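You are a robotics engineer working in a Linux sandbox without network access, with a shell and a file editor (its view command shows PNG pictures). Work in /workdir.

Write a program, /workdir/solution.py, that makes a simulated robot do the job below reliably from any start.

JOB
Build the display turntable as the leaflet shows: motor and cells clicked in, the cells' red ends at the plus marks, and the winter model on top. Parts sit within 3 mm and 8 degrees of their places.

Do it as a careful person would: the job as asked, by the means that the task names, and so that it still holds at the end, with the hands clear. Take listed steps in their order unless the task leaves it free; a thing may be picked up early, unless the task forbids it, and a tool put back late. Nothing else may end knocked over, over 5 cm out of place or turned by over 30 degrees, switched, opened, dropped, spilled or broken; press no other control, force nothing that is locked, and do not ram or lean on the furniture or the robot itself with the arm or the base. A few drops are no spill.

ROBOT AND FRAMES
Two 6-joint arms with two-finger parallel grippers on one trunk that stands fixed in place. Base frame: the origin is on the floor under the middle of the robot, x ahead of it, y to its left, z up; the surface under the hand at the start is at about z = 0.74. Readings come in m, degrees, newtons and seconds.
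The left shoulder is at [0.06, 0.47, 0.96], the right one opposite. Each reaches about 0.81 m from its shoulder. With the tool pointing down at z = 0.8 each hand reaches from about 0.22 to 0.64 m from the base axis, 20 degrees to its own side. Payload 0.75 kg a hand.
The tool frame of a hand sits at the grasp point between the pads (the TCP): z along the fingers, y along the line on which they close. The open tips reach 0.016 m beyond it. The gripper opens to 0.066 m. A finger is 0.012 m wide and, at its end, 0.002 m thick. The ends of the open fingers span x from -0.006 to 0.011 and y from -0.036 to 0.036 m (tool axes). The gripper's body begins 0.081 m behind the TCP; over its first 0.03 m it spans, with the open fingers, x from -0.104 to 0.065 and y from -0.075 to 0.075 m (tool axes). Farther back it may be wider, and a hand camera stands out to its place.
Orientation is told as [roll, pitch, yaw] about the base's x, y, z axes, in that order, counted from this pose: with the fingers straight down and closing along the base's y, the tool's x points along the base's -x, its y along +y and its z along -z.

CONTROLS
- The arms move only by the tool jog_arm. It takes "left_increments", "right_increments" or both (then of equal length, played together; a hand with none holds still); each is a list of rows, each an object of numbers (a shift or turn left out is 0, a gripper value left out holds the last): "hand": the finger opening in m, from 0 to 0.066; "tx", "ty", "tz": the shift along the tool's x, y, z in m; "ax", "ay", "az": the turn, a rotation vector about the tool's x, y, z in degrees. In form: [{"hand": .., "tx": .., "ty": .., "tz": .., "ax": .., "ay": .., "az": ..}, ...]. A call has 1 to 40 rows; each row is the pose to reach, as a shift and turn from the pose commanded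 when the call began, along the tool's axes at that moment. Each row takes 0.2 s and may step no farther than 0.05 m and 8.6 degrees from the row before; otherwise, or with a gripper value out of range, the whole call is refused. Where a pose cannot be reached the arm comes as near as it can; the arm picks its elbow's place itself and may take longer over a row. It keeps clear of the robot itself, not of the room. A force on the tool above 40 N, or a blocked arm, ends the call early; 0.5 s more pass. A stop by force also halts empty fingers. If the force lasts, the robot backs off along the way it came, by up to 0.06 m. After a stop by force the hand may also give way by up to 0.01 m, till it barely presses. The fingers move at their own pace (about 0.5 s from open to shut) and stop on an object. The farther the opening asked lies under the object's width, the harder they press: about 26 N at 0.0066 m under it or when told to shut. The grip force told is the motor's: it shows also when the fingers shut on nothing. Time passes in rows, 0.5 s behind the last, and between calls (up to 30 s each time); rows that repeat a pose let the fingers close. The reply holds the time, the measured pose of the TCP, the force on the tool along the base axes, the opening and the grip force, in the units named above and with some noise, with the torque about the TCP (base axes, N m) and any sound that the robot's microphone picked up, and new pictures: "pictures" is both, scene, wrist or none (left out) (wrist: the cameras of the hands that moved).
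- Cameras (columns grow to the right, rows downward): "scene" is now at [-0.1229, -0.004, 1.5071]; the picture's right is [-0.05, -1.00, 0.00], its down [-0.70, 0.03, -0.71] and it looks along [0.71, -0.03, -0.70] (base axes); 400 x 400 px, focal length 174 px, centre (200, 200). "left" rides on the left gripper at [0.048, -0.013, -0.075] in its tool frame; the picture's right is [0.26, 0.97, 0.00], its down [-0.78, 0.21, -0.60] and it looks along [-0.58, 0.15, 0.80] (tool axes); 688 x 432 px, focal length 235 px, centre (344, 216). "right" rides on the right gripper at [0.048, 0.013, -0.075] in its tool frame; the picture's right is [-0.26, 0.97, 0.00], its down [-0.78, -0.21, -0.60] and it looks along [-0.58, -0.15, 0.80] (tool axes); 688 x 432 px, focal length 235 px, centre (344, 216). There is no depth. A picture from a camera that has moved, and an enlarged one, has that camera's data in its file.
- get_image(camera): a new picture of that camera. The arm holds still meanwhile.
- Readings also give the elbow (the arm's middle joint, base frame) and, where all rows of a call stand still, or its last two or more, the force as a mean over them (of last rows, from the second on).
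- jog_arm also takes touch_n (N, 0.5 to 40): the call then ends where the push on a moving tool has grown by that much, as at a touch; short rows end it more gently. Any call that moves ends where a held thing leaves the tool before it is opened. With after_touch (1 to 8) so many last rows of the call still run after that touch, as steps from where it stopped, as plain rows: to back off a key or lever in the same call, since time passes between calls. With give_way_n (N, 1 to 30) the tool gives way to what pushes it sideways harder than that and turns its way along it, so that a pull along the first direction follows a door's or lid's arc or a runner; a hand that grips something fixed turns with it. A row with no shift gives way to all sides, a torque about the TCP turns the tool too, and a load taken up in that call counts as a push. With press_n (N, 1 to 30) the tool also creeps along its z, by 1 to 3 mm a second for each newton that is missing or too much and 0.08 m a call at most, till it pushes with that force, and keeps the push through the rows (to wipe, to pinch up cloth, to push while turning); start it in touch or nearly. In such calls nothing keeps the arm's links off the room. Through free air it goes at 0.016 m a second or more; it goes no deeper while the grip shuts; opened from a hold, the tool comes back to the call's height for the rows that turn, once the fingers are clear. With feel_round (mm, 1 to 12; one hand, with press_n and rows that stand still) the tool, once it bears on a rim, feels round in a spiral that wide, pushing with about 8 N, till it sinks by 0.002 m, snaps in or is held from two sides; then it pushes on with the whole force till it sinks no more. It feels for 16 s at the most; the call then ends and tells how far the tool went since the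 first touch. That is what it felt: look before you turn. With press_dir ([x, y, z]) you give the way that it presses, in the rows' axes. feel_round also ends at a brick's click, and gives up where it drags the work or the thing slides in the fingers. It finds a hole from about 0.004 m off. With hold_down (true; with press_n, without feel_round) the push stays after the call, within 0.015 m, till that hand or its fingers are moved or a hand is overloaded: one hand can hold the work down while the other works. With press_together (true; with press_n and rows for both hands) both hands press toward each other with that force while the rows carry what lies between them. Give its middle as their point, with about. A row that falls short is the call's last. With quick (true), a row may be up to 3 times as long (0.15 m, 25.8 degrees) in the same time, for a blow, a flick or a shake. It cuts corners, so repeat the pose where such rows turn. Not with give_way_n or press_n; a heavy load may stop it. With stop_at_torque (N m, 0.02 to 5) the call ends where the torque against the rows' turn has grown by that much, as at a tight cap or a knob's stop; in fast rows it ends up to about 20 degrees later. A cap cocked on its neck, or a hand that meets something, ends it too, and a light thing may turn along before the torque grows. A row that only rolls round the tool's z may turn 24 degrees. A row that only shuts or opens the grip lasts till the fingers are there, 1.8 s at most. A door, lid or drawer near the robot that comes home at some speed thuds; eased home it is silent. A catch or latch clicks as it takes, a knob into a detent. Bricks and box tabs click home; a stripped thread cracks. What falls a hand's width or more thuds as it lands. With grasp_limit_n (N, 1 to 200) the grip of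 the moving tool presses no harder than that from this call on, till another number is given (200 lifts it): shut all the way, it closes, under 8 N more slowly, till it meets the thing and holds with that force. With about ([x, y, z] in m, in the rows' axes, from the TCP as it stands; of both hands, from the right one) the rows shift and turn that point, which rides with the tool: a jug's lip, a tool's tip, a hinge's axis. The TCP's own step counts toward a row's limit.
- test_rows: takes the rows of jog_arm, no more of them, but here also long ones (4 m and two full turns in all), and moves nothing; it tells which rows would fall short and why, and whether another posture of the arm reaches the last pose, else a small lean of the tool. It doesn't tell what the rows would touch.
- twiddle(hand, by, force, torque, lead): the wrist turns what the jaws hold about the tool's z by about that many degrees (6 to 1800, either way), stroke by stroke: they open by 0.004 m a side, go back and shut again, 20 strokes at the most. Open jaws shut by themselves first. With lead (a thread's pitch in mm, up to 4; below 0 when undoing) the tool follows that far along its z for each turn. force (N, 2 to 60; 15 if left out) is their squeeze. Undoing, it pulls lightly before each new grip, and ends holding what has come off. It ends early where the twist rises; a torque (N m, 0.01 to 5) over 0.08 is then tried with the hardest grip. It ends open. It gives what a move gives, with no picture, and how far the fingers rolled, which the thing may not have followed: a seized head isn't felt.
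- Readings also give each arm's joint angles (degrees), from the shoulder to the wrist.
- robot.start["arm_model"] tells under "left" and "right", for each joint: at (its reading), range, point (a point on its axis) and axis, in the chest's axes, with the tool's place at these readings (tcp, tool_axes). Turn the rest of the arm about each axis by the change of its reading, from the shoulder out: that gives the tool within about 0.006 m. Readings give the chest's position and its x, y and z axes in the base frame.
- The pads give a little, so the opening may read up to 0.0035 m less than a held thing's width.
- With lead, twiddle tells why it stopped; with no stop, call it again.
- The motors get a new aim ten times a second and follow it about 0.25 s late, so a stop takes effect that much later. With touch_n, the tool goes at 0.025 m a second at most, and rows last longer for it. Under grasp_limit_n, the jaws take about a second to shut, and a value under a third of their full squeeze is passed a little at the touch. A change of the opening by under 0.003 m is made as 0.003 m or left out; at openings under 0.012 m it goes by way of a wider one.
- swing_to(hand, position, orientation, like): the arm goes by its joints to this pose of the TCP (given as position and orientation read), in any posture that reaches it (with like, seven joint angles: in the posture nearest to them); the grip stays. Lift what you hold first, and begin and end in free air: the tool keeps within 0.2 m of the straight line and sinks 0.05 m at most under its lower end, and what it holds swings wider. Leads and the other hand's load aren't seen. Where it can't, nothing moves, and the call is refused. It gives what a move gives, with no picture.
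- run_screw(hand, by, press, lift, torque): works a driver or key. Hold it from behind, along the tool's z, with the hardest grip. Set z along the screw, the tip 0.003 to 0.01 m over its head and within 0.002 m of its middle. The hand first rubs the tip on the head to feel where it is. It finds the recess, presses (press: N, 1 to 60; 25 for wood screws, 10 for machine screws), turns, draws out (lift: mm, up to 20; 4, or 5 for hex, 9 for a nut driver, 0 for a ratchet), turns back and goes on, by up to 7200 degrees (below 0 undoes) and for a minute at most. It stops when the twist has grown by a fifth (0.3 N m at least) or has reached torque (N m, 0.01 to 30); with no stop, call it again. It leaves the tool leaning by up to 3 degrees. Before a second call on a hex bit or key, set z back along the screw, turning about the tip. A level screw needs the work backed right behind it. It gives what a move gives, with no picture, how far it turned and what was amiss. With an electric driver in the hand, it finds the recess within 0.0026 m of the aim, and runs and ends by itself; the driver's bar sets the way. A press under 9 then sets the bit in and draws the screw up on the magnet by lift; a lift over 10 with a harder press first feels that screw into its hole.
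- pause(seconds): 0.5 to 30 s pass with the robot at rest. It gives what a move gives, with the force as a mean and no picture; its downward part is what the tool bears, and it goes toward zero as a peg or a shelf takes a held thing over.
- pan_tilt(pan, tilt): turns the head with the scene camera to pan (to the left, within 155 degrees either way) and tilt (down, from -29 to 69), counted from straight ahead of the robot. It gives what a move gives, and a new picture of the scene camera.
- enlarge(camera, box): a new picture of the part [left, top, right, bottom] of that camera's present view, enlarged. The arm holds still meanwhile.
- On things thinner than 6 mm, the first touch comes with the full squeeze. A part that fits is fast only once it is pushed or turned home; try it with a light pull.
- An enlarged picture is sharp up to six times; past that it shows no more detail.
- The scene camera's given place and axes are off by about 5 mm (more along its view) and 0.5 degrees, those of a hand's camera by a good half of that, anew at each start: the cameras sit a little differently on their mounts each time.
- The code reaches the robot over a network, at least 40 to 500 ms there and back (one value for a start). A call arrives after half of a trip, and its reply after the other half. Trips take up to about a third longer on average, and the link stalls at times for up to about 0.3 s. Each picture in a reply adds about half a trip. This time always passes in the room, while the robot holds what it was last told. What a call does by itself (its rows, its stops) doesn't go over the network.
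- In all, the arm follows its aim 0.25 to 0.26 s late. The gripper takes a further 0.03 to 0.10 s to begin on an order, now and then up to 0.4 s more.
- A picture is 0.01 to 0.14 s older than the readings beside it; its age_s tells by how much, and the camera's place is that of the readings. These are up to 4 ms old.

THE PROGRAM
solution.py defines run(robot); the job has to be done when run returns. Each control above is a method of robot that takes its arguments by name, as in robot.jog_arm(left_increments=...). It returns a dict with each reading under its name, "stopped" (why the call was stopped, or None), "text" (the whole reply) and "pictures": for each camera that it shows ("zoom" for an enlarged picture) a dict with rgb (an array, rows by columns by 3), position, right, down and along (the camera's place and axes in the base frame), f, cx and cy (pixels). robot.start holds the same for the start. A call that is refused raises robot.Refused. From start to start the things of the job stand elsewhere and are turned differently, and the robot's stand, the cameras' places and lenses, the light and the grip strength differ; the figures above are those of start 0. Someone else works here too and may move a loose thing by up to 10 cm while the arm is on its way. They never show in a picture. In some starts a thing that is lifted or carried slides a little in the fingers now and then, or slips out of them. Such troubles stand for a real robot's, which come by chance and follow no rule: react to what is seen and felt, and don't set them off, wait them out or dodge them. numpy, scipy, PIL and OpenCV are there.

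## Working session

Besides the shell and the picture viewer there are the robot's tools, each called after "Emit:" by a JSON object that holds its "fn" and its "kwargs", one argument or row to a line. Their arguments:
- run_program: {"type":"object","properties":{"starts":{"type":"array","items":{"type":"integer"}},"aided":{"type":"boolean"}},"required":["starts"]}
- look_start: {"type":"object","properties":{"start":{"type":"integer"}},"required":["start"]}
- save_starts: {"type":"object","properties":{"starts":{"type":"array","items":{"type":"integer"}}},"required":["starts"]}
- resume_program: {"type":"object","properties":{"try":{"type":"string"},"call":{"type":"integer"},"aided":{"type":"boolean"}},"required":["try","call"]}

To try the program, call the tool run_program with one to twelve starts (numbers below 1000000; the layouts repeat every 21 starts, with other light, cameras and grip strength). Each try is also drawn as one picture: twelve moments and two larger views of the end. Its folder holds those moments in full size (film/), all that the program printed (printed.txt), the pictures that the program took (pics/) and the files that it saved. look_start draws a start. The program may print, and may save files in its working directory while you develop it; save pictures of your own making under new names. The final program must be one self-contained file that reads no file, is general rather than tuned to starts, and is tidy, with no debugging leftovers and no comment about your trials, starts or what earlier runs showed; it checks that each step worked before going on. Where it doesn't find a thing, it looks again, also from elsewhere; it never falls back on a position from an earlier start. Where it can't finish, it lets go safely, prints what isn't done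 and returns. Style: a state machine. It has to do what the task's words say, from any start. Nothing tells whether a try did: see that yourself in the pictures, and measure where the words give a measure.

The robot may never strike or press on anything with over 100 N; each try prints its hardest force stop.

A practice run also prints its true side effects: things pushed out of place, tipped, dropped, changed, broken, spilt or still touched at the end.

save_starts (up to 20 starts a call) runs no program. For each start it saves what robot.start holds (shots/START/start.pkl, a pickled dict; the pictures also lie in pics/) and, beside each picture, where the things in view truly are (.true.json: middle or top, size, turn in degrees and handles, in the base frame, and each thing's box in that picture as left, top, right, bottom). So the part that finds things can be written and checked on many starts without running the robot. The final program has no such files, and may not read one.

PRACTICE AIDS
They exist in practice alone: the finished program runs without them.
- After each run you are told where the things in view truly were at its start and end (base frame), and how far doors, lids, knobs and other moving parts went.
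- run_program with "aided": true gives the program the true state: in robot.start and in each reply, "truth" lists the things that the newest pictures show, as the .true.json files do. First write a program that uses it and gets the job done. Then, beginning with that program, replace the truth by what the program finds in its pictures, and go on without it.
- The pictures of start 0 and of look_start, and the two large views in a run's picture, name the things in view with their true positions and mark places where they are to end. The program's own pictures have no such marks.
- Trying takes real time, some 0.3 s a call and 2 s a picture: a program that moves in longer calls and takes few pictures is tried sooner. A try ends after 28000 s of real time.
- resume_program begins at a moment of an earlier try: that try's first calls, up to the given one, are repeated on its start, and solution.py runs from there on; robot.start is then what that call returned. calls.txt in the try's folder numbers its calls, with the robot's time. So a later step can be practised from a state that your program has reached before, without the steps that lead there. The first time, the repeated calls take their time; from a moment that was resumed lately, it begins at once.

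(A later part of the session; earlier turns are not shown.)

```bash
cd /workdir; cat src/e_parts.py src/f_survey.py
```

```text
# ---------------------------------------------------------------- parts

PITCHES = -44, *range(-48, 49, 8), 44


def turns(axis, degrees):
    return [frame(rotation=turn(axis * angle * DEG)) for angle in degrees]


def stance(height, tipped=0.):
    return frame(Z * height * MM, turn(Y * tipped * DEG))


@dataclass
class Hold:
    """Where the fingers take a part, in its own frame and in millimetres; how far the hand may lean to seat it so."""
    width: float
    height: float
    lowest: float
    spins: tuple = (0,)
    cost: float = 0.
    lean: float = 24
    shifts: tuple = (0,)

    @property
    def opening(self):
        return min(OPEN, (self.width + 12) * MM)

    def poses(self, pitch, roll=0.):
        """The grip frames, as deep as the lowest corner of the open fingers allows."""
        corner = 5 * abs(np.sin(pitch)) + self.opening / MM / 2 * abs(np.sin(roll))
        depth = min((self.height - self.lowest - corner) / np.cos(pitch) / np.cos(roll), 12)
        lean = frame(Z * self.height * MM, turn(Y * pitch) @ TOOL_DOWN) @ frame(Z * depth * MM)
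        return [spot(shift, 0, 0, spin) @ lean for shift in self.shifts for spin in self.spins] if depth > 1.8 else []


@dataclass
class Grip:
    """A hold with the hand leaning in one way, and the turns of the part that it serves for."""
    hold: Hold
    pose: np.ndarray
    twins: list
    pitch: float
    cost: float


@dataclass(eq=False)
class Kind:
    """A sort of part.  Its axis is the one that it is round about; its first stance is the one it is taken in."""
    name: str
    shape: Shape
    cue: str
    count: int
    axis: np.ndarray
    stances: list
    holds: list
    flips: tuple = (0,)
    weight: float = 0.
    blur: float = 0.
    creases: bool = False
    plain: float = .75

    def __post_init__(self):
        self.faint = .69 * self.plain
        self.radius = norm(self.shape.corners[:, :2]).max()
        self.middle = (self.shape.corners.max(0) + self.shape.corners.min(0)) / 2

    @property
    def twins(self):
        """Turns that leave the part as it is, as far as they matter to the hand."""
        if self.axis is X:
            return turns(X, (0, -8, 8, -16, 16))
        return turns(Z, range(0, 360, 15) if self.axis is Z else (0,))

    @property
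    def grips(self):
        grips = []
        for hold, pitch, roll in itertools.product(self.holds, PITCHES, (0, 8, 16) if self.axis is X else (0,)):
            twins = turns(X, {roll, -roll}) if self.axis is X else self.twins
            cost = hold.cost + (abs(pitch) + 1.5 * roll) / 10 + (pitch / 25) ** 2
            grips += [Grip(hold, pose, twins, pitch, cost) for pose in hold.poses(pitch * DEG, roll * DEG)]
        return sorted(grips, key=lambda grip: grip.cost)

    def aligned(self, pose, like):
        """Of the poses that look the same as this one, the nearest to another."""
        pose = max((pose @ flip for flip in turns(Z, self.flips)), key=lambda each: each[:3, 0] @ like[:3, 0])
        if self.axis is X:
            return pose @ frame(rotation=turn(X * np.arctan2(-pose[2, 1], pose[2, 2])))
        if self.axis is Z and pose[:3, 2] @ like[:3, 2] > 0:
            return frame(pose[:3, 3], turn(between(like[:3, 2], pose[:3, 2])) @ like[:3, :3])
        return pose

    def lying(self, place, stances):
        """The poses that it may have at this place on the ground."""
        return [flat(*place, yaw * DEG) @ each for each in stances
                for yaw in ((0,) if self.axis is not None and abs(each[2, :3] @ self.axis) > .99 else range(0, 360, 12))]

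    def search(self, backdrop, poses, radius):
        return [search(backdrop, self.shape, poses, radius, self.blur).pose]

    def fit(self, backdrop, pose, deviation):
        return fit(backdrop, self.shape, pose, pose, deviation, self.blur, creases=self.creases)

    def locate(self, backdrop, poses, radius, propped=False):
        """The best sighting near the poses: as they lie or, if it may be propped up, raised or tilted."""
        deviation = spread([.1, .1, .1 if len(poses) == 1 and self.axis is Z else 10], [10, 10, .05])
        best = max((self.fit(backdrop, pose, deviation) for pose in self.search(backdrop, poses, radius)), key=by_score)
        level = best
        for tilt, gain in ((.1, .08), (8, (1 - self.plain) / 2)):
            free = self.fit(backdrop, best.pose, np.maximum(deviation, spread([tilt, tilt, .1], 5)))
            best = free if free.score > best.score + gain else best
        pose = best.pose if propped and best.pose[2, 3] > level.pose[2, 3] - 4 * MM else level.pose
        return Sighting(self.aligned(pose, pose), best.score)

    def recognise(self, backdrop, place, radius, propped=False):
        """The best sighting near a place on the ground, in whatever stance."""
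        proper = self.locate(backdrop, self.lying(place, self.stances[:1]), radius, propped)
        if proper.score > .85 or len(self.stances) == 1:
            return proper
        tumbled = self.locate(backdrop, self.lying(place, self.stances[1:]), radius, propped)
        return tumbled if tumbled.score > proper.score + .1 else proper


class Model(Kind):
    def __post_init__(self):
        super().__post_init__()
        self.markings = Camouflage(self.shape)

    def search(self, backdrop, poses, radius):
        return self.markings.search(backdrop, poses, radius)

    def fit(self, backdrop, pose, deviation):
        return self.markings.fit(backdrop, pose, deviation)


def by_score(sighting):
    return sighting.score


ACROSS, LENGTHWISE, NEVER = (0, 180), (90, 270), -1


def askew(spins, degrees):
    return [spin + side * degrees for spin in spins for side in (1, -1)]


BASE = Kind('base', base_shape(), 'dark', 1, None, [stance(FLOOR / MM)], [Hold(8, 42, 33, range(0, 360, 20))], weight=4)
PLATTER = Kind('platter', platter_shape(), 'felt', 1, Z, [stance(0)], [Hold(36, 31, 24.5)], weight=1.5)
MODEL = Model('model', model_shape(), 'winter', 1, None, [stance(0)],
              [Hold(50, 33, 24, LENGTHWISE), Hold(54, 33, 24, askew(LENGTHWISE, 20), 6, NEVER)], weight=.5)
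LARGE_GEAR = Kind('large gear', gear_shape(28.85, 9, 4.3, 'white'), 'white', 1, Z, [stance(0), stance(13, 180)],
                  [Hold(18, 11.5, 6.8, lean=16), Hold(18, 12, 6.2, cost=4, lean=NEVER)], blur=MM)
SMALL_GEAR = Kind('small gear', gear_shape(17.6, 7, 3.2, 'yellow'), 'yellow', 1, Z, [stance(0), stance(13, 180)],
                  [Hold(14, 11.5, 6.8, lean=16), Hold(14, 12, 6.2, cost=4, lean=NEVER)], blur=MM)
CELL = Kind('cell', cell_shape(), 'green', 2, X, [stance(7)],
            [Hold(14, 0, -5.2, ACROSS), Hold(50, 0, -5.5, LENGTHWISE, 2, NEVER),
             Hold(14, 0, -5.2, ACROSS, 4, NEVER, (-9, 9, -17, 17)), Hold(15, 0, -5.5, askew(ACROSS, 22), 5, NEVER),
             Hold(14, 0, -2.7, ACROSS, 7, NEVER, (0, -9, 9, -17, 17))], blur=.5 * MM)
ROLLER = Kind('roller', roller_shape(), 'orange', 3, X, [stance(9), stance(9.3, 55)],
              [Hold(18, 0, -5.2, ACROSS), Hold(19, 0, -7, LENGTHWISE + ACROSS, 2, NEVER),
               Hold(19, 0, -7, askew(ACROSS, 30) + askew(ACROSS, 60), 5, NEVER), Hold(19, 0, -2.7, range(0, 360, 30), 8, NEVER)],
              ACROSS, blur=.25 * MM, creases=True, plain=.68)
MOTOR = Kind('motor', motor_shape(), 'brass', 1, Z, [stance(0), stance(12, 90)],
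             [Hold(24, 15, 10.5), Hold(24, 11, 2, cost=3, lean=NEVER)], blur=.8 * MM, creases=True, plain=.62)
SMALL = (CELL, MOTOR, LARGE_GEAR, SMALL_GEAR, ROLLER)


@dataclass(eq=False)
class Step:
    """One part's seat in the base's frame.  Coming down, the part first can touch at the entry, and is guided lower down."""
    kind: Kind
    seat: np.ndarray
    entry: float
    guided: float
    clicks: bool = False

    @property
    def seats(self):
        return [self.seat @ flip @ twin for flip in turns(Z, self.kind.flips) for twin in self.kind.twins]


STEPS = [*(Step(CELL, spot(0, y, 8.6), 12.7 * MM, 8.5 * MM, clicks=True) for y in BAYS),
         Step(MOTOR, spot(*RING, .5), 6.4 * MM, 3.5 * MM, clicks=True),
         Step(LARGE_GEAR, spot(0, 0, 18), 32 * MM, 26 * MM),
         Step(SMALL_GEAR, spot(*POST, 18), 15 * MM, 10 * MM),
         *(Step(ROLLER, spot(0, 0, 0, degrees) @ spot(72, 0, 27), 12.4 * MM, 4 * MM) for degrees in FORKS),
         Step(PLATTER, spot(0, 0, 18), 19 * MM, 4 * MM),
         Step(MODEL, spot(0, 0, 39), 16 * MM, 10 * MM)]
COVER = STEPS[-2]


@dataclass(eq=False)
class Thing:
    kind: Kind
    pose: np.ndarray
    score: float = 1.

    @property
    def body(self):
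        return self.kind.shape, self.pose

    @property
    def middle(self):
        return carry(self.pose, self.kind.middle)


# ---------------------------------------------------------------- the table

CORNER, EXTENT = np.array([.17, .60]), (690, 1240)


def disc(radius):
    return cv2.getStructuringElement(cv2.MORPH_ELLIPSE, (2 * int(radius) + 1,) * 2)


def table_points(table):
    columns, rows = np.meshgrid(*map(np.arange, EXTENT))
    return np.dstack([CORNER[0] + columns * MM, CORNER[1] - rows * MM, np.full(rows.shape, table)])


def mosaic(robot, table, correction):
    """The table as the scene camera sees it, put together from enlargements and redrawn as from straight above."""
    picture = robot.pan_tilt(pan=0, tilt=48)['pictures']['scene']
    gains = grey_gains(picture['rgb'])
    whole = View(picture, shifted(camera_pose(picture), correction), gains)
    view, points = overhead(whole.pose[:3, 3], table, CORNER, EXTENT), table_points(table)
    pixels = whole.project(points)
    coarse = sample(whole.image, pixels)
    total, weights = coarse * 1e-3, np.full(EXTENT[::-1], 1e-3)
    size, wanted = whole.size[0] * max(whole.f / 900, 1 / 6), pixels[::10, ::10].reshape(-1, 2)
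    wanted = wanted[whole.inside(wanted, 1)]
    bands = int(np.ptp(wanted[:, 1]) / (size - 2)) + 1
    borders = np.linspace(wanted[:, 1].min(), wanted[:, 1].max(), bands + 1)
    for top, first, last in zip(np.linspace(borders[0], borders[-1] - size, bands), borders, borders[1:]):
        across = wanted[(wanted[:, 1] >= first) & (wanted[:, 1] <= last), 0]
        for left in np.linspace(across.min(), across.max() - size, int(np.ptp(across) / (size - 2)) + 1):
            corner = np.clip([left, top], 0, whole.size - size)
            picture = robot.enlarge(camera='scene', box=np.r_[corner, corner + size].tolist())['pictures']['zoom']
            tile = View(picture, shifted(camera_pose(picture), correction), gains)
            pixels = tile.project(points)
            weight, fine = np.clip(np.minimum(pixels, tile.size - 1 - pixels).min(2), 0, 15), sample(tile.image, pixels)
            total += fine * (weight[..., None] * np.median((coarse[weight > 0] + 1) / (fine[weight > 0] + 1), 0))
            weights += weight
    view.image = evened(total / weights[..., None])
    return view


def from_above(view, table):
    """The table as a hand's camera sees it, redrawn as from straight above and blank where it is not seen."""
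    above, pixels = overhead(view.pose[:3, 3], table, CORNER, EXTENT), view.project(table_points(table))
    hidden = cv2.dilate((Drawing(view, []).nearness > 0).astype(np.uint8), disc(8))
    image, shown = sample(view.image, pixels), view.inside(pixels) & (sample(hidden, pixels) == 0)
    image[~shown] = np.median(image[shown], 0)
    above.image = evened(image)
    return above


def evened(image):
    """The picture with the table's own slow shading and tint taken out."""
    u, v = np.meshgrid(*(np.linspace(-1, 1, n) for n in image.shape[1::-1]))
    terms = np.dstack([u ** i * v ** j for i in range(3) for j in range(4)])
    some, logs = terms[::8, ::8], np.log(cv2.blur(image, (5, 5))[::8, ::8] + 1)
    ground = np.median(logs, (0, 1))
    for tolerance in (.4, .25, .15, .12):
        miss = logs - ground
        plain = (np.abs(miss.mean(2)) < tolerance) & (np.ptp(miss, axis=2) < tolerance / 4)
        factors = np.linalg.solve(some[plain].T @ some[plain] + np.eye(12), some[plain].T @ (logs[plain] - 5))
        ground = 5 + some @ factors
    return (image * PAINTS['table'] / np.exp(5 + terms @ factors)).astype(np.float32)


class Survey:
    """Finds the things on the table, and the clutter between them, in a view from above."""

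    def __init__(self, view, table, doubted):
        self.view, self.table, self.doubted = view, table, doubted
        self.known, self.base, self.leaflet = [], None, 0.
        smooth = cv2.GaussianBlur(view.image, (0, 0), 1) + 4
        self.level = smooth.mean(2) / PAINTS['table'][0]
        self.tint = smooth / smooth.mean(2, keepdims=True) - 1
        self.grain = np.abs(cv2.GaussianBlur(np.log(self.level), (0, 0), 3) - np.log(self.level))
        self.open = np.ones(self.level.shape, bool)

    def take_stock(self, done):
        """The platter, and all parts but those of the steps done."""
        things = self.find(PLATTER, 1)
        self.base = None if COVER in done else next(iter(self.find(BASE, 1)), None)
        self.leaflet = self.find_leaflet()
        self.open &= self.leaflet == 0
        if self.base:
            self.open |= self.silhouette(self.base)
            self.explain([Thing(step.kind, self.base.pose @ step.seat) for step in done], 3)
        for kind in (MODEL, LARGE_GEAR, CELL, ROLLER, SMALL_GEAR, MOTOR):
            things += self.find(kind, kind.count - sum(step.kind is kind for step in done))
        if self.base:
            self.open &= ~self.silhouette(self.base)
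        return things

    def explain(self, things, margin=1):
        for thing in things:
            self.known.append(thing.body)
            self.open &= ~self.silhouette(thing, margin)

    def silhouette(self, thing, margin=1):
        return cv2.dilate((Drawing(self.view, [thing.body]).nearness > 0).astype(np.uint8), disc(margin)) > 0

    def ground(self, place):
        """The height of what a thing at this place lies on."""
        in_base = self.base and norm(place[:2] - self.base.pose[:2, 3]) < BASE.radius - .008
        return self.table + FLOOR * bool(in_base)

    def cue(self, kind):
        """How much the surroundings of each pixel look like this kind; also the height at which they do."""
        if kind is BASE:
            rim, outside = np.pad(disc(80), 36) < np.pad(disc(98), 18), np.pad(disc(103), 13) < disc(116)
            return cv2.filter2D((self.open & (self.level < .45)) * 1., -1, rim / rim.sum() - outside / outside.sum()), .012
        if kind is MODEL:
            alike, radius, height = np.clip(self.grain / .06, 0, 1) * (norm(self.tint) < .15) * (self.level > .4), 35, .03
        else:
            tint = COLOURS[PAINT[kind.cue]] / COLOURS[PAINT[kind.cue]].mean() - 1
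            along = self.tint @ tint / (tint @ tint)
            aside = norm(self.tint - along[..., None] * tint) / norm(tint)
            alike = np.clip(3 * along - 1.2, 0, 1) * np.clip(2 - 4 * aside / np.maximum(along, .1), 0, 1) * (along < 2.5)
            radius, height = {PLATTER: (80, .021), MOTOR: (5, .021), CELL: (9, .009)}.get(kind, (.8 * kind.radius / MM, .009))
        return cv2.filter2D(alike * self.open, -1, disc(radius) / disc(radius).sum()), height

    def find(self, kind, count):
        """Tries the likeliest spots for so many things of a kind, and keeps those whose shape fits best."""
        if not count:
            return []
        strength, height = self.cue(kind)
        radius = {MODEL: .048, BASE: .025, PLATTER: .025, CELL: .022}.get(kind, .014)
        found, kept = [], []
        for _ in range(count + 5):
            _, best, _, pixel = cv2.minMaxLoc(strength)
            if best < .12 or sum(thing.score > .8 for thing in kept) >= count:
                break
            cv2.circle(strength, pixel, int(min(kind.radius / MM + 5, 22 + .6 * kind.radius / MM)), 0, -1)
            ground = self.ground(self.view.on_level(np.array(pixel), self.table + FLOOR + height))
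            place = self.view.on_level(np.array(pixel), ground + height) - Z * height
            backdrop = Drawing(self.view.around(place + Z * height, kind.radius + radius + .035), self.known)
            sighting = kind.recognise(backdrop, place, radius)
            doubts = sum(other is kind and norm(where[:2] - sighting.pose[:2, 3]) < .015 for other, where in self.doubted)
            found.append(Thing(kind, sighting.pose, sighting.score - .1 * doubts))
            kept = []
            for thing in sorted(found, key=by_score, reverse=True):
                if thing.score > .5 and len(kept) < count and all(norm(thing.middle - other.middle) > .012 for other in kept):
                    kept.append(thing)
        self.explain(kept)
        return kept

    def foreground(self):
        """What is neither table nor one of the things."""
        odd = (norm(self.tint) > .045) | (self.grain > .07) | (self.level < .4)
        unexplained = cv2.erode(self.open.astype(np.uint8), disc(4))
        odd = cv2.morphologyEx(odd.astype(np.uint8) & unexplained, cv2.MORPH_CLOSE, disc(2))
        return cv2.morphologyEx(ndimage.binary_fill_holes(odd).astype(np.uint8), cv2.MORPH_OPEN, disc(4))

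    def find_leaflet(self):
        """Heights of what stands at the far side, taken as a card that leans back from its foot."""
        _, labels, stats, _ = cv2.connectedComponentsWithStats(self.foreground())
        wide = [label for label in np.unique(labels[:, -20:]) if label and
                stats[label, cv2.CC_STAT_AREA] > 5000 and stats[label, cv2.CC_STAT_LEFT] > EXTENT[0] / 2]
        behind = np.maximum.accumulate(cv2.dilate(np.isin(labels, wide).astype(np.uint8), disc(4)), axis=1)
        return np.minimum(np.cumsum(behind, axis=1) * 2 * MM, .3)

    def clutter(self):
        """Heights of everything but the things: the wooden rests are low, anything else may not be."""
        wooden = cv2.blur((self.tint[..., 0] - self.tint[..., 2] > .25) * 1., (25, 25)) > .2
        odd, tops = self.foreground(), self.view.project(table_points(self.table + .01))
        return np.maximum(self.leaflet, odd * np.where(wooden, .011 * sample(odd, tops), .03)).astype(np.float32)
```

```bash
cd /workdir; cat src/g_plan.py; sed -n 1,300p src/h_builder.py
```

```text
# ---------------------------------------------------------------- planning

def hand_cloud(gap):
    """Points on the outside of the hand in the grip frame; those of its body lie a little beyond it."""
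    points = []
    for back in (0, 3, 6, 10, 15, 21, 28, 36, 45, 60, 76):
        low, high = -5 - .355 * back, 5 + min(.2 * back, 11)
        for x, share in zip(np.linspace(low, high, 5 + back // 6), np.linspace(0, 1, 5 + back // 6)):
            points += [(x, side * (gap / MM / 2 + y), -back) for side in (1, -1)
                       for y in (.1 * back, 1.5 + (.28 + .17 * share) * back)]
    for (low, high), half, back in (((-38, 22), 62, 70), ((25, 70), 36, 74), ((-110, 64), 77, 88)):
        points += [(x, y, -back) for x in np.linspace(low, high, 8) for y in np.linspace(-half, half, 9)]
    return np.array(points) * MM


class Relief:
    """The heights of what stands on the table, widened by several margins (in millimetres)."""

    def __init__(self, things, clutter, table):
        self.table = table
        self.tops = np.maximum(heights([thing.body for thing in things], table, CORNER, EXTENT)[0], clutter)
        self.widened = {margin: table + cv2.dilate(self.tops, disc(margin)) for margin in (1, 3, 6)}
        self.widened[18] = table + cv2.dilate(self.tops, np.ones((37, 37)))
        self.distances = cv2.distanceTransform((self.tops < 2 * MM).astype(np.uint8), cv2.DIST_L2, 5) * MM

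    @staticmethod
    def at(layer, points):
        columns, rows = np.clip(np.round((points[:, :2] - CORNER) * (1, -1) / MM).astype(int), 0, np.array(EXTENT) - 1).T
        return layer[rows, columns]

    def room(self, points, margin):
        """How far the lowest of the points is above what lies under it."""
        return (points[:, 2] - self.at(self.widened[margin], points)).min()

    def tightness(self, points):
        return next((cost for margin, cost in ((6, 0), (3, 1.5), (1, 5)) if self.room(points, margin) > .5 * MM), np.inf)

    def free(self, places):
        """The distance from each place to the nearest thing."""
        return self.at(self.distances, places)


def off_way(places, start, end):
    """The level distances of places from the straight way between two others."""
    way, places = (end - start)[..., :2], (places - start)[..., :2]
    share = np.clip((places * way).sum(-1) / np.maximum(norm(way) ** 2, 1e-9), 0, 1)
    return norm(places - share[..., None] * way)


def easiest(arm, poses, gap, relief, offset=0., limit=np.inf):
    """Of these poses of the hand the one that the arm takes with the most ease and room: its cost and index."""
    cloud, best = hand_cloud(gap), (limit, None)
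    for stretch, index in sorted((arm.stretch(pose), index) for index, pose in enumerate(poses)):
        pose, cost = poses[index], max(stretch - .55, 0) / .025 + max(.3 - stretch, 0) / .025
        if stretch > .593 or cost >= best[0]:
            continue
        cost += relief.tightness(carry(pose, cloud) + offset)
        joints = arm.solve(pose) if cost < best[0] else None
        if joints is not None and arm.solve(shifted(pose, Z * .05), joints) is not None:
            spare = np.minimum(joints - arm.limits[:, 0], arm.limits[:, 1] - joints)
            cost += abs(joints[5]) / 5 + abs(joints[3]) / (45 * DEG) + max(3 - joints[4] / (15 * DEG), 0)
            cost += np.maximum(1 - spare / (12 * DEG), 0).sum() * 3
            if cost < best[0] and spare.min() > .6 * DEG:
                best = cost, index
    return best if best[1] is not None else (np.inf, None)


@dataclass
class Plan:
    """How one arm takes a thing to one of its targets."""
    cost: float
    arm: Arm
    grip: Grip
    pick: np.ndarray


def plan_move(arms, thing, relief, targets=(), seating=False, offset=0.):
    """The cheapest plan that takes the thing up and, if there are targets, to one of them; or None."""
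    best, sunken = None, relief.table - carry(thing.pose, thing.kind.shape.corners)[:, 2].min()
    for grip, arm in itertools.product(thing.kind.grips, arms):
        limit = (best.cost if best else np.inf) - grip.cost
        if limit <= 0:
            break
        if seating and abs(grip.pitch) > grip.hold.lean:
            continue
        picks = [thing.pose @ twin @ grip.pose for twin in grip.twins]
        cost, index = easiest(arm, picks, grip.hold.opening, relief, offset + Z * max(sunken, 0), limit)
        if targets and cost < limit:
            places = [target @ grip.pose for target in targets]
            cost += easiest(arm, places, (grip.hold.width + 7) * MM, relief, 0., limit - cost)[0]
        if cost < limit:
            best = Plan(grip.cost + cost, arm, grip, picks[index])
    return best


# ---------------------------------------------------------------- the state machine

class State(enum.Enum):
    (SURVEY, CALIBRATE, CHOOSE, SEARCH, FETCH, GRASP, DRAG, SET_DOWN, CARRY, LINE_UP, SEAT, PRESS, CHECK, INSPECT,
     RECOVER, GIVE_UP, DONE) = range(17)


@dataclass
class Job:
    """A thing to be taken to its step's seat or, without a step, to a spot on the table."""
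    thing: Thing
    plan: Plan
    step: Step = None
    spot: np.ndarray = None
    gripped: bool = False
    seat: np.ndarray = None
    goal: np.ndarray = None
    aside: np.ndarray = None
    tries: int = 0
    misses: list = field(default_factory=list)

    @property
    def arm(self):
        return self.plan.arm

    @property
    def kind(self):
        return self.thing.kind

    def count_try(self):
        self.tries += 1
        if self.tries > 40:
            raise Trouble(f'no headway is made with the {self.kind.name}')


def spot_poses(thing, place):
    """The ways in which a thing may be set down at a place; the base keeps its direction."""
    yaws = [heading(thing.pose[:3, 0])] if thing.kind is BASE else np.radians(range(0, 360, 15))
    return [flat(*place, yaw) @ thing.kind.stances[0] for yaw in yaws]


def first(options):
    return next(filter(None, options), None)


def grid(xs, ys, height):
    return np.array([(x, y, height) for x in xs for y in ys])


class Builder:
    def __init__(self, robot):
        self.robot = robot
        self.left, self.right = self.arms = [Arm(robot, side) for side in ('left', 'right')]
        self.calibration = Calibration(self.arms, .74)
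        self.correction, self.base_in_scene, self.calibrated = np.zeros(3), None, False
        self.loose, self.clutter, self.doubted = [], 0., []
        self.done, self.clicked, self.job = [], [], None
        self.inspected, self.troubles = False, 0

    def run(self):
        state = State.SURVEY
        for count in itertools.count():
            if state is State.DONE:
                return
            if self.troubles > 30 or count > 1000:
                state = State.GIVE_UP
            try:
                state = getattr(self, state.name.lower())()
            except (Trouble, self.robot.Refused, *BAD_DATA) as trouble:
                print(f'{state.name.lower()}: {trouble}')
                self.troubles += 1
                state = State.DONE if state is State.GIVE_UP else State.RECOVER

    # What is known

    @property
    def table(self):
        return self.calibration.table

    @property
    def base(self):
        return self.calibration.base

    @property
    def to_do(self):
        return [step for step in STEPS if step not in self.done]

    def seated(self, base, but=None):
        return [Thing(step.kind, base @ step.seat) for step in self.done if step is not but]

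    def relief(self, without=()):
        things = self.loose + self.seated(self.base) + [Thing(BASE, self.base)]
        return Relief([thing for thing in things if thing not in without and thing.kind not in without], self.clutter, self.table)

    def carried(self, arm):
        job = self.job
        return [Thing(job.kind, arm.pose @ arm.held)] if job and job.gripped and job.arm is arm else []

    def grounds(self, pose):
        """The heights on which a thing at this place may lie."""
        gap = apart(pose, self.base) - BASE.radius
        return self.table + np.array([0] * int(gap > -.008) + [8, 16, 24, 32, 40] * int(gap < .008)) * MM

    def agrees(self, surveyed, distance):
        """Whether the survey has the base about where the hands saw it last."""
        return norm(difference(self.base, surveyed) / spread(8, distance / MM)) < 1

    def align_survey(self, surveyed):
        """Shifts all that the survey has found, so that its base is where the hands see it."""
        shift = difference(self.base, surveyed)[3:]
        self.correction = self.correction + shift
        for thing in self.loose:
            thing.pose = shifted(thing.pose, shift)
        self.clutter = ndimage.shift(self.clutter, (-shift[1] / MM, shift[0] / MM), order=0, mode='nearest')
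        return State.CHOOSE

    # Moving about

    def park(self, arm):
        pose = frame((.28, .5 * arm.sign, 1.03), TOOL_DOWN)
        if norm(arm.pose[:3, 3] - pose[:3, 3]) > .04:
            self.cross(arm, pose)

    def travel(self, arm, pose, gap=None):
        self.park(self.right if arm is self.left else self.left)
        self.cross(arm, pose, gap)

    def cross(self, arm, pose, gap=None):
        """Up, across over everything on the way, and down to the pose."""
        relief, cloud = self.relief(), hand_cloud(OPEN)
        for thing in self.carried(arm):
            corners = carry(arm.held, thing.kind.shape.corners)
            cloud = np.r_[cloud, corners, (corners + arm.held[:3, 3]) / 2]
        way = [arm.camera(joints) @ arm.grip_in_camera for joints in [arm.joints] + arm.line(pose)]
        level = min(max(each[2, 3] - relief.room(carry(each, cloud), 18) for each in way) + .018, self.table + .17)
        arm.rise(level)
        above = next((shifted(pose, Z * step) for step in np.arange(level - pose[2, 3], 4 * MM, -5 * MM)
                      if arm.solve(shifted(pose, Z * step)) is not None), None)
        if above is not None:
            arm.move(above, gap)
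        arm.move(pose, gap, .03 if above is None else .01)

    def tour(self, arm, target, outlooks):
        """Takes the hand to each outlook on the target that it reaches: a turn, a distance short of it and a height."""
        outward = unit((target - arm.shoulder) * (1, 1, 0))
        relief, cloud = self.relief(), hand_cloud(OPEN)
        for swing, back, height in outlooks:
            back = max(back, (target - arm.shoulder) @ outward - .64)
            facing = turn(Z * (heading(outward) + (np.clip(swing, -50, 50) if back > .09 else swing) * DEG)) @ TOOL_DOWN
            for lean in range(0, 33, 4):
                pose = frame(target + Z * height - outward * back, turn(np.cross(outward, Z) * lean * DEG) @ facing)
                if arm.stretch(pose) < .585 and arm.solve(pose) is not None and relief.room(carry(pose, cloud), 18) > .015:
                    self.travel(arm, pose, OPEN)
                    yield
                    break

    def let_go(self, arm):
        arm.load = 0.
        arm.relax()
        arm.grip(np.clip(arm.gap + 8 * MM, 16 * MM, OPEN))
        self.job.gripped, arm.held = False, np.eye(4)
        arm.rise(arm.pose[2, 3] + .045)

    def abandon_job(self):
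        """Lowers what is still in the hand till it bears, and lets go of it."""
        job = self.job
        if job.gripped and job.arm.gap > 3 * MM and job.kind is not BASE:
            pose = self.carried(job.arm)[0].pose
            with contextlib.suppress(Trouble):
                job.arm.sink(shifted(pose, Z * (self.table - pose[2, 3])), 3 * MM, 5 * MM, np.inf)
        self.let_go(job.arm)
        self.job = None

    # Looking with the hands

    def sight_base(self, arm, unchecked=()):
        """Fits the base, or the platter on it, in the hand's view and feeds the calibration; gives the base as this hand sees it.

        The parts of the unchecked steps are expected in their seats, but not relied on."""
        if COVER in unchecked:
            return self.base
        view, covered = arm.look(), COVER in self.done
        shape, lift = (PLATTER.shape, COVER.seat) if covered else (BASE.shape, np.eye(4))

        def backdrop(base):
            others = self.seated(base, but=COVER) + [Thing(step.kind, base @ step.seat) for step in unchecked]
            return Drawing(view, [thing.body for thing in others + self.carried(arm) + [Thing(BASE, base)] * covered])

        def match(base, radius, yaws=(0,)):
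            pose = search(backdrop(base), shape, [base @ twist @ lift for twist in turns(Z, yaws)], radius).pose
            for _ in range(2):
                sighting = fit(backdrop(pose @ inverse(lift)), shape, pose, pose, spread(5, 15))
                pose = sighting.pose
            pose = COVER.kind.aligned(pose, base) @ inverse(lift) if covered else pose
            return replace(sighting, pose=pose, score=sighting.score * (sighting.count > 80))

        best = match(self.base, .012)
        if best.score < .78:
            moved = match(self.base, .06)
            level = flat(*moved.pose[:2, 3], self.base[2, 3], heading(self.base[:3, 0]))
            turned = moved if covered else match(level, .008, range(0, 360, 5))
            best = max(best, moved, turned, key=by_score)
        if best.score < .6:
            raise Trouble('the base is not where it was')
        if not self.calibration.update(arm, view, best) and best.score > .68:
            self.calibration.base_moved(best.pose)
            self.calibration.update(arm, view, best)
        return arm.camera(arm.joints) @ inverse(view.pose) @ best.pose

    def look_round_base(self, arm):
        for _ in self.tour(arm, self.base[:3, 3], ((0, .06, .11), (80, .03, .1), (-80, .03, .1), (160, 0, .11), (0, .14, .09))):
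            self.sight_base(arm)

    def sight_fingers(self, arm):
        """Finds the fingers' ends in the hand's own view, and with them how its camera is mounted."""
        for yaw in (0, -50, 50):
            self.travel(arm, frame((.3, .35 * arm.sign, .96), turn(Z * yaw * DEG) @ TOOL_DOWN), OPEN)
            view, shape = arm.look(), fingertips_shape(arm.gap)
            view.screens = []
            backdrop, expected = Drawing(view, []), view.pose @ arm.grip_in_camera
            start = search(backdrop, shape, [expected], .012, level=False).pose
            sighting = fit(backdrop, shape, start, expected, spread(.1, 3), reaches=(8, 6, 4, 3, 2.5))
            if sighting.score > .7:
                arm.grip_in_camera = inverse(view.pose) @ sighting.pose
                arm.mount = TIPS @ inverse(arm.grip_in_camera)
                return
        raise Trouble(f'the {arm.side} fingers are not seen')

    @staticmethod
    def close_view(arm, thing, margin):
        """A view enlarged on a thing, so far that it and a margin round it just fit."""
        distance = norm(thing.middle - arm.camera(arm.joints)[:3, 3])
        return arm.look(thing.middle, np.clip(.85 * distance / (thing.kind.radius + margin), 1, 2.2))

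    def sight_loose(self, arm, thing, radius):
        """The pose of a thing that is expected within the radius of where it was seen: flat on the ground, if that fits."""
        kind = thing.kind
        if kind is BASE:
            return self.sight_base(arm)
        view = self.close_view(arm, thing, radius + .01)
        backdrop = Drawing(view, [other.body for other in self.seated(self.base) + [Thing(BASE, self.base)]])
        swings = range(-36, 37, 12) if radius > .01 and kind.axis is not Z else (0,)
        places = [np.r_[thing.pose[:2, 3], ground] for ground in self.grounds(thing.pose)]
        guesses = [flat(*places[0], heading(thing.pose[:3, 0])) @ kind.stances[0], thing.pose]
        propped = self.relief(without=[thing]).free(thing.middle[None])[0] < kind.radius + .012
        best = Sighting(thing.pose, 0.)
        for guess in guesses[:1 + (norm(difference(*guesses) / spread(3, 2)) > 1)]:
            poses = [nudged(guess, np.r_[Z * swing * DEG, 0, 0, 0]) for swing in swings]
            sighting = kind.locate(backdrop, poses, radius, propped)
            best = sighting if sighting.score > best.score + .06 else best
        for place in places:
            if best.score < kind.plain:
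                sighting = kind.recognise(backdrop, place, max(radius, .012), propped)
                best = sighting if sighting.score > best.score + .06 else best
        if best.score < kind.faint:
            self.doubted.append((kind, thing.pose[:3, 3]))
            raise Trouble(f'the {kind.name} is not where it was seen')
        return kind.aligned(best.pose, thing.pose)

    def sight_held(self, arm):
        """Measures how the part sits between the fingers, where it can only slide along the pads or turn on them."""
        thing = self.carried(arm)[0]
        view = self.close_view(arm, thing, .02)
        view.pose = inverse(arm.grip_in_camera)
        backdrop = Drawing(view, [])
        best = thing.kind.fit(backdrop, arm.held, spread([.3, .5, .3], [3, .1, 2]))
        for slide, tip in ((0, 0), (4, 0), (-4, 0), (0, 12), (0, -12), (8, 0), (-8, 0), (0, 24), (0, -24)):
            start = shifted(frame(rotation=turn(Y * tip * DEG)) @ arm.held, X * slide * MM)
            sighting = thing.kind.fit(backdrop, start, spread([.3, 5, .3], [3, .1, 2]))
            best = sighting if sighting.score > best.score + .05 else best
            if best.score > thing.kind.plain:
                break
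        if best.score < thing.kind.faint:
            raise Trouble(f'the {thing.kind.name} is not seen in the hand')
        arm.held = best.pose

    def check_grip(self):
        job = self.job
        if abs(job.arm.gap / MM - (job.plan.grip.hold.width - 1.3)) > 3.5 + 4 * (job.kind is MODEL):
            raise Trouble(f'the {job.kind.name} is not in the fingers')

    def sits(self, arm, step, base):
        """Whether the hand's camera sees the step's part in its seat."""
        kind, thing = step.kind, Thing(step.kind, base @ step.seat)
        view = self.close_view(arm, thing, .02)
        backdrop = Drawing(view, [other.body for other in self.seated(base, but=step) + [Thing(BASE, base)]])
        if kind is PLATTER:
            sighting, room = kind.fit(backdrop, kind.search(backdrop, [thing.pose], .012)[0], spread(3, 5)), 3.5 * MM
        else:
            sighting, room = kind.fit(backdrop, thing.pose, spread([.3, .3, 4], [3, 3, .3])), 2.2 * MM
        miss = difference(kind.aligned(sighting.pose, thing.pose), thing.pose)
        tilt = norm(miss[:2]) * kind.radius
        return sighting.score > kind.faint and norm(miss[3:]) < room and tilt < 3 * MM and abs(miss[2]) < 5 * DEG

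    def not_in_place(self, arm, steps):
        """Those of the steps whose parts are not seen in their seats from any side."""
        outlooks = [(swing, .01, .085 + .045 * (COVER in self.done)) for swing in (0, 90, -90, 160)]
        for _ in self.tour(arm, self.base[:3, 3], outlooks):
```

```bash
cd /workdir; sed -n 301,660p src/h_builder.py
```

```text
            base = self.sight_base(arm, steps)
            steps = [step for step in steps if not self.sits(arm, step, base)]
            if not steps:
                break
        return steps

    # Choosing what to do

    def awkwardness(self, places):
        """How far a base there stands beyond where both arms work on it with upright hands."""
        return np.maximum(*(norm((places - arm.shoulder)[..., :2]) - reach for arm, reach in zip(self.arms, (.505, .575))))

    def base_job(self):
        """Slides the base within easy reach, after clearing its way of small parts."""
        base, start = Thing(BASE, self.base), self.base[:3, 3]
        small = [thing for thing in self.loose if thing.kind in SMALL and apart(thing.pose, base.pose) > BASE.radius]
        relief = self.relief(without=(BASE, *SMALL))
        places = grid(np.arange(.28, .5, .005), np.arange(-.1, .16, .005), self.table)
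        passage = np.min([relief.free(start + share * (places - start)) for share in np.linspace(.1, 1, 10)], 0)
        passable = (passage > min(BASE.radius + .01, relief.free(start[None])[0] - .002)) & (relief.free(places) > BASE.radius + .008)
        in_way = [off_way(thing.middle, start, places) < min(BASE.radius + thing.kind.radius + .014, norm((thing.middle - start)[:2]) - MM)
                  for thing in small]
        cost = np.maximum(self.awkwardness(places), 0) + .012 * np.sum(in_way, 0) + .1 * np.maximum(BASE.radius + .03 - relief.free(places), 0)
        best = np.argmin(np.where(passable, cost, np.inf))
        if not passable[best] or self.awkwardness(places[best]) > self.awkwardness(start) - .02:
            return None
        for thing, blocks in zip(small, in_way):
            if blocks[best]:
                return self.staging_job(thing, (start, places[best]))
        plan = plan_move(self.arms, base, relief, spot_poses(base, places[best]))
        return plan and Job(base, plan, spot=places[best])

    def step_job(self, step, things):
        """Seats the handiest of the things; failing that brings one nearer, or clears the way to one."""
        seats, jobs = [self.base @ seat for seat in step.seats], []
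        for thing in things:
            plan = plan_move(self.arms, thing, self.relief(without=[thing]), seats, seating=True)
            jobs += [Job(thing, plan, step)] if plan else []
        if jobs:
            return min(jobs, key=lambda job: job.plan.cost)
        things = sorted(things, key=lambda thing: norm(thing.middle - self.left.shoulder))
        return first(make(thing) for make in (self.staging_job, self.clearing_job) for thing in things)

    def free_spots(self, thing, arm, way=None):
        """Free spots on the table beside a way, first those near the thing, this arm and the one that is to seat it."""
        places = grid(np.arange(.26, .6, .01), np.arange(-.5, .5, .01), self.table)
        room = self.relief(without=[thing]).free(places)
        room = np.minimum(room, off_way(places, *(way or [self.base[:3, 3]] * 2)) - BASE.radius - .01)
        own, other = (norm((places - each.shoulder)[:, :2]) for each in (arm, self.left if thing.kind in SMALL else self.right))
        cost = 4 * np.maximum(np.abs(other - .43) - .1, 0) + 6 * np.maximum(own - .62, 0)
        cost += norm((places - thing.middle)[:, :2]) + 3 * np.maximum(thing.kind.radius + .04 - room, 0)
        cost[room < thing.kind.radius + .018] = np.inf
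        while np.isfinite(cost.min()):
            place = places[cost.argmin()]
            yield place
            cost[norm(places - place) < .035] = np.inf

    def staging_job(self, thing, way=None):
        """Takes a thing to a free spot."""
        relief = self.relief(without=[thing])
        lift = plan_move(self.arms, thing, relief)
        for place in itertools.islice(self.free_spots(thing, lift.arm, way), 30) if lift else ():
            plan = plan_move(self.arms, thing, relief, spot_poses(thing, place))
            if plan:
                return Job(thing, plan, spot=place)
        return None

    def clearing_job(self, thing):
        """Moves away a neighbour that keeps the hand from the thing."""
        for other in sorted(self.loose, key=lambda other: apart(other.pose, thing.pose) - other.kind.radius)[:5]:
            lift = other is not thing and plan_move(self.arms, thing, self.relief(without=[thing, other]))
            if lift:
                return self.staging_job(other, (thing.middle, carry(lift.pick, -Z * .15)))
        return None

    def targets(self):
        job = self.job
        return [self.base @ seat for seat in job.step.seats] if job.step else spot_poses(job.thing, job.spot)

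    def handiest(self, targets):
        """The index of the target to which the hand brings the part most easily, as it holds it now."""
        arm = self.job.arm
        poses = [target @ inverse(arm.held) for target in targets]
        upright = np.argsort([pose[2, 2] for pose in poses])
        _, index = easiest(arm, [poses[index] for index in upright], arm.gap + 8 * MM, self.relief())
        if index is None:
            raise Trouble(f'the {self.job.kind.name} cannot be put in place as it is held')
        return upright[index]

    # The states

    def survey(self):
        for arm in self.arms:
            self.park(arm)
        survey = Survey(mosaic(self.robot, self.table, self.correction), self.table, self.doubted)
        self.loose, self.clutter = survey.take_stock(self.done), survey.clutter()
        base = survey.base and survey.base.pose
        platter = next((thing for thing in self.loose if thing.kind is PLATTER), None)
        if base is None and platter and self.calibrated:
            felt = survey.view.project(carry(platter.pose, Z * .021))
            platter.pose = frame(survey.view.on_level(felt, (self.base @ STEPS[-1].seat)[2, 3]) - Z * .021)
            if COVER in self.done:
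                self.loose.remove(platter)
                base = shifted(self.base, (platter.pose - self.base)[:3, 3] * (1, 1, 0))
            elif apart(platter.pose, self.base) < BASE.radius:
                base = self.base
        if base is None:
            raise Trouble('the base is not found')
        earlier, self.base_in_scene = self.base_in_scene, shifted(base, -self.correction)
        if self.calibrated and (self.agrees(base, .012) or apart(earlier, self.base_in_scene) < 3 * MM):
            return self.align_survey(base)
        self.calibration.base_moved(base)
        return State.CALIBRATE

    def calibrate(self):
        """Both hands look at the base from all sides.  If it is far from where the survey had it, it may have been moved."""
        surveyed = self.base
        if not self.calibrated:
            for arm in self.arms:
                self.sight_fingers(arm)
            self.calibration = Calibration(self.arms, self.table)
            self.calibration.base_moved(surveyed)
        for arm in self.arms[::-1]:
            self.look_round_base(arm)
        self.calibrated = True
        return self.align_survey(surveyed) if self.agrees(surveyed, .02) else State.SURVEY

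    def choose(self):
        self.job = None
        if not self.to_do:
            return State.DONE
        step = self.to_do[0]
        things = [thing for thing in self.loose if thing.kind is step.kind]
        if step is COVER and not self.inspected:
            return State.INSPECT
        if not things:
            return State.SEARCH
        if COVER not in self.done and self.awkwardness(self.base[:3, 3]) > .035:
            self.job = self.base_job()
        self.job = self.job or self.step_job(step, things)
        if not self.job:
            raise Trouble(f'the {step.kind.name} cannot be taken where it lies')
        return State.FETCH

    def search(self):
        """Looks with the hands for a part that the scene camera does not show: in its seat, then all over the table."""
        step = self.to_do[0]
        if not step.clicks and not self.not_in_place(self.right, [step]):
            self.done.append(step)
            return State.CHOOSE
        targets = [self.base[:3, 3], *grid((.32, .55), (.4, .13), self.table), *grid((.32, .55), (-.13, -.4), self.table)]
        for target, arm in zip(targets, [self.left] * 5 + [self.right] * 4):
            for _ in self.tour(arm, target, ((0, .06, .19), (160, -.04, .19))):
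                survey = Survey(from_above(arm.look(), self.table), self.table, self.doubted)
                survey.base = Thing(BASE, self.base)
                survey.known.append(survey.base.body)
                survey.explain(self.loose + self.seated(self.base), 4)
                found = survey.find(step.kind, 1)
                if found:
                    self.loose += found
                    return State.CHOOSE
        raise Trouble(f'no {step.kind.name} is found')

    @property
    def above_pick(self):
        """Where the fingers' ends are just above the thing to be taken."""
        job = self.job
        top = carry(job.thing.pose, job.kind.shape.corners)[:, 2].max()
        return shifted(job.plan.pick, Z * (top + 9 * MM - job.plan.pick[2, 3]))

    def fetch(self):
        """Brings the hand over the thing, looks at it, and plans the grip anew."""
        job = self.job
        arm, thing, expected = job.arm, job.thing, job.thing.pose
        job.count_try()
        relief = self.relief(without=[BASE if job.kind is BASE else thing])
        self.travel(arm, shifted(self.above_pick, Z * .03), OPEN)
        thing.pose = self.sight_loose(arm, thing, .025)
        for step in self.to_do:
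            if step.kind is job.kind and apart(self.base @ step.seat, thing.pose) < .008 and \
                    self.sits(arm, step, self.sight_base(arm, [step])):
                self.loose.remove(thing)
                job.step, arm.clicked = step, False
                return State.PRESS
        near = norm(difference(thing.pose, expected) / spread(15, 12)) < 1
        offset = (expected - thing.pose)[:3, 3] * (1, 1, 0) * near
        plan = plan_move([arm], thing, relief, self.targets(), job.step is not None, offset)
        if not plan and not near:
            return State.CHOOSE
        job.plan = plan or replace(job.plan, pick=thing.pose @ inverse(expected) @ job.plan.pick)
        if norm(difference(job.plan.pick, arm.pose)[:3]) > 20 * DEG:
            self.travel(arm, shifted(self.above_pick, Z * .005))
        return State.GRASP

    def grasp(self):
        job = self.job
        arm, thing, grip = job.arm, job.thing, job.plan.grip
        job.count_try()
        arm.settle(self.above_pick, 2 * MM, 3 * MM)
        expected, thing.pose = thing.pose, self.sight_loose(arm, thing, .008)
        pick = job.plan.pick = thing.pose @ inverse(expected) @ job.plan.pick
        change = norm(difference(thing.pose, expected) / spread(8, 4))
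        if change > 1:
            return State.FETCH if change > 2.5 else State.GRASP
        arm.grip(grip.hold.opening)
        arm.sink(pick, -7 * MM, 6 * MM)
        if arm.sink(pick) > 3.5 * MM:
            raise Trouble(f'the fingers do not get down round the {job.kind.name}')
        arm.settle(pick, 1.5 * MM, 1.8 * MM)
        arm.grip(0.)
        self.check_grip()
        planned = inverse(grip.pose)
        arm.held = nudged(planned, difference(inverse(arm.pose) @ pick @ planned, planned) * (0, 1, 0, 1, 0, 1))
        job.gripped, job.tries, arm.load, arm.clicked = True, 0, job.kind.weight, False
        if job.kind is BASE:
            return State.DRAG
        self.loose.remove(thing)
        arm.rise(arm.pose[2, 3] + .015)
        self.check_grip()
        return State.CARRY if job.step else State.SET_DOWN

    def drag(self):
        """Slides the base by its spindle."""
        job, start = self.job, self.job.arm.pose
        job.arm.move(shifted(start, (job.spot - self.base[:3, 3]) * (1, 1, 0)), stride=.01)
        self.calibration.base_moved(shifted(self.base, (job.arm.pose - start)[:3, 3]))
        self.let_go(job.arm)
        for arm in sorted(self.arms, key=lambda arm: arm is not job.arm):
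            self.look_round_base(arm)
        return State.CHOOSE

    def set_down(self):
        job, targets = self.job, self.targets()
        arm, goal = job.arm, targets[self.handiest(targets)]
        self.travel(arm, shifted(goal, Z * .015) @ inverse(arm.held))
        self.check_grip()
        if arm.sink(goal, 6 * MM, guided=4 * MM) > 8 * MM:
            raise Trouble(f'something is under the {job.kind.name}')
        self.let_go(arm)
        self.loose.append(Thing(job.kind, goal))
        return State.CHOOSE

    def carry(self):
        """Brings the part over its seat."""
        job = self.job
        job.seat = job.step.seats[self.handiest(self.targets())]
        self.travel(job.arm, shifted(self.base @ job.seat, Z * (job.step.entry + .01)) @ inverse(job.arm.held))
        return State.LINE_UP

    def line_up(self):
        """Sees the part and the base together and sets the goal; after misses it lies on a spiral round the seat."""
        job, arm = self.job, self.job.arm
        job.count_try()
        self.check_grip()
        self.sight_held(arm)
        seat = (self.base if job.step is COVER else self.sight_base(arm)) @ job.seat
        # A part that bore too high or too low lies farther along the camera's ray than it seems, or less far.
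        ray, count = seat[:3, 3] + Z * job.step.entry - arm.camera(arm.joints)[:3, 3], len(job.misses)
        lengths = [miss for miss in job.misses if -2 * MM < miss < 3.5 * MM]
        aside = .8 * MM * max(count - 2, 0) ** .5 * turn(Z * count * 137.5 * DEG) @ X
        job.aside = aside + ray / ray[2] * (np.mean(lengths) if lengths else 0)
        job.goal = shifted(seat, job.aside)
        hover = shifted(job.goal, Z * (job.step.entry + 6 * MM))
        miss = norm(arm.miss(hover) / spread(4, 7))
        if miss > 2.5:
            return State.CARRY
        arm.settle(hover, 2 * MM)
        return State.LINE_UP if miss > 1 else State.SEAT

    def seat(self):
        job, arm, step = self.job, self.job.arm, self.job.step
        height = arm.sink(job.goal, 4 * MM, guided=step.guided)
        if height > step.guided and not arm.clicked:
            job.misses.append(height + job.aside[2] - step.entry)
            arm.nudge(shifted(job.goal, Z * (step.entry + 6 * MM)), MM)
            if len(job.misses) > 15:
                raise Trouble(f'the {job.kind.name} does not go into its seat')
            return State.LINE_UP
        if step.clicks:
            arm.press(22)
        self.let_go(arm)
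        return State.PRESS

    def press(self):
        """Presses on a part that is to click with the fingers' ends, harder each time, till it does."""
        job, arm, step = self.job, self.job.arm, self.job.step
        for force in (27, 36, 46) if step.clicks else ():
            if arm.clicked:
                break
            seat = self.sight_base(arm, [step]) @ step.seat
            top, facing = carry(seat, Z * step.kind.shape.corners[:, 2].max()), arm.pose[:3, :3]
            upright = frame(top, turn(between(facing[:, 2], -Z)) @ facing)
            goal = upright if arm.stretch(upright) < .593 else frame(top, facing)
            arm.move(shifted(goal, Z * .015), 5 * MM, .01)
            if arm.sink(goal, 6 * MM, guided=6 * MM) < 9 * MM:
                arm.press(force)
            arm.rise(top[2] + .04)
        return State.CHECK

    def check(self):
        """A click shows that a part is home; any other has to be seen in its seat."""
        arm, step = self.job.arm, self.job.step
        arm.grip(OPEN)
        if step.clicks and arm.clicked:
            self.clicked.append(step)
        elif not self.sits(arm, step, self.sight_base(arm, [step])) and self.not_in_place(arm, [step]):
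            return self.take_back([step])
        self.done.append(step)
        return State.CHOOSE

    def inspect(self):
        """Looks at all that lies loose in the base before the platter covers it."""
        amiss = self.not_in_place(self.right, [step for step in self.done if step not in self.clicked])
        self.inspected = not amiss
        return self.take_back(amiss)

    def take_back(self, steps):
        """The parts of these steps are not in place; they are first looked for at their seats."""
        for step in steps:
            print(f'the {step.kind.name} does not sit in its seat')
            self.loose.append(Thing(step.kind, self.base @ step.seat))
        self.done, self.troubles = [step for step in self.done if step not in steps], self.troubles + len(steps)
        return State.CHOOSE

    def recover(self):
        """Puts down what is still in the hand, then looks at the table anew."""
        job = self.job
        if job:
            job.arm.wait()
            if job.gripped and job.step and job.step.clicks and job.arm.clicked:
                self.let_go(job.arm)
                return State.CHECK
            if job.gripped and job.step and job.arm.gap > 3 * MM:
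                job.step, job.spot = None, next(self.free_spots(job.thing, job.arm), None)
                if job.spot is not None:
                    return State.SET_DOWN
            self.abandon_job()
        return State.SURVEY

    def give_up(self):
        print('Not done:', ', '.join(step.kind.name for step in self.to_do))
        if self.job:
            self.abandon_job()
        return State.DONE


def run(robot):
    builder = Builder(robot)
    builder.run()
    for step in builder.done:
        if step.clicks and step not in builder.clicked:
            print(f'The {step.kind.name} is in its seat, but was not heard to click.')
    for arm in builder.arms:
        with contextlib.suppress(Trouble, robot.Refused):
            builder.park(arm)
```

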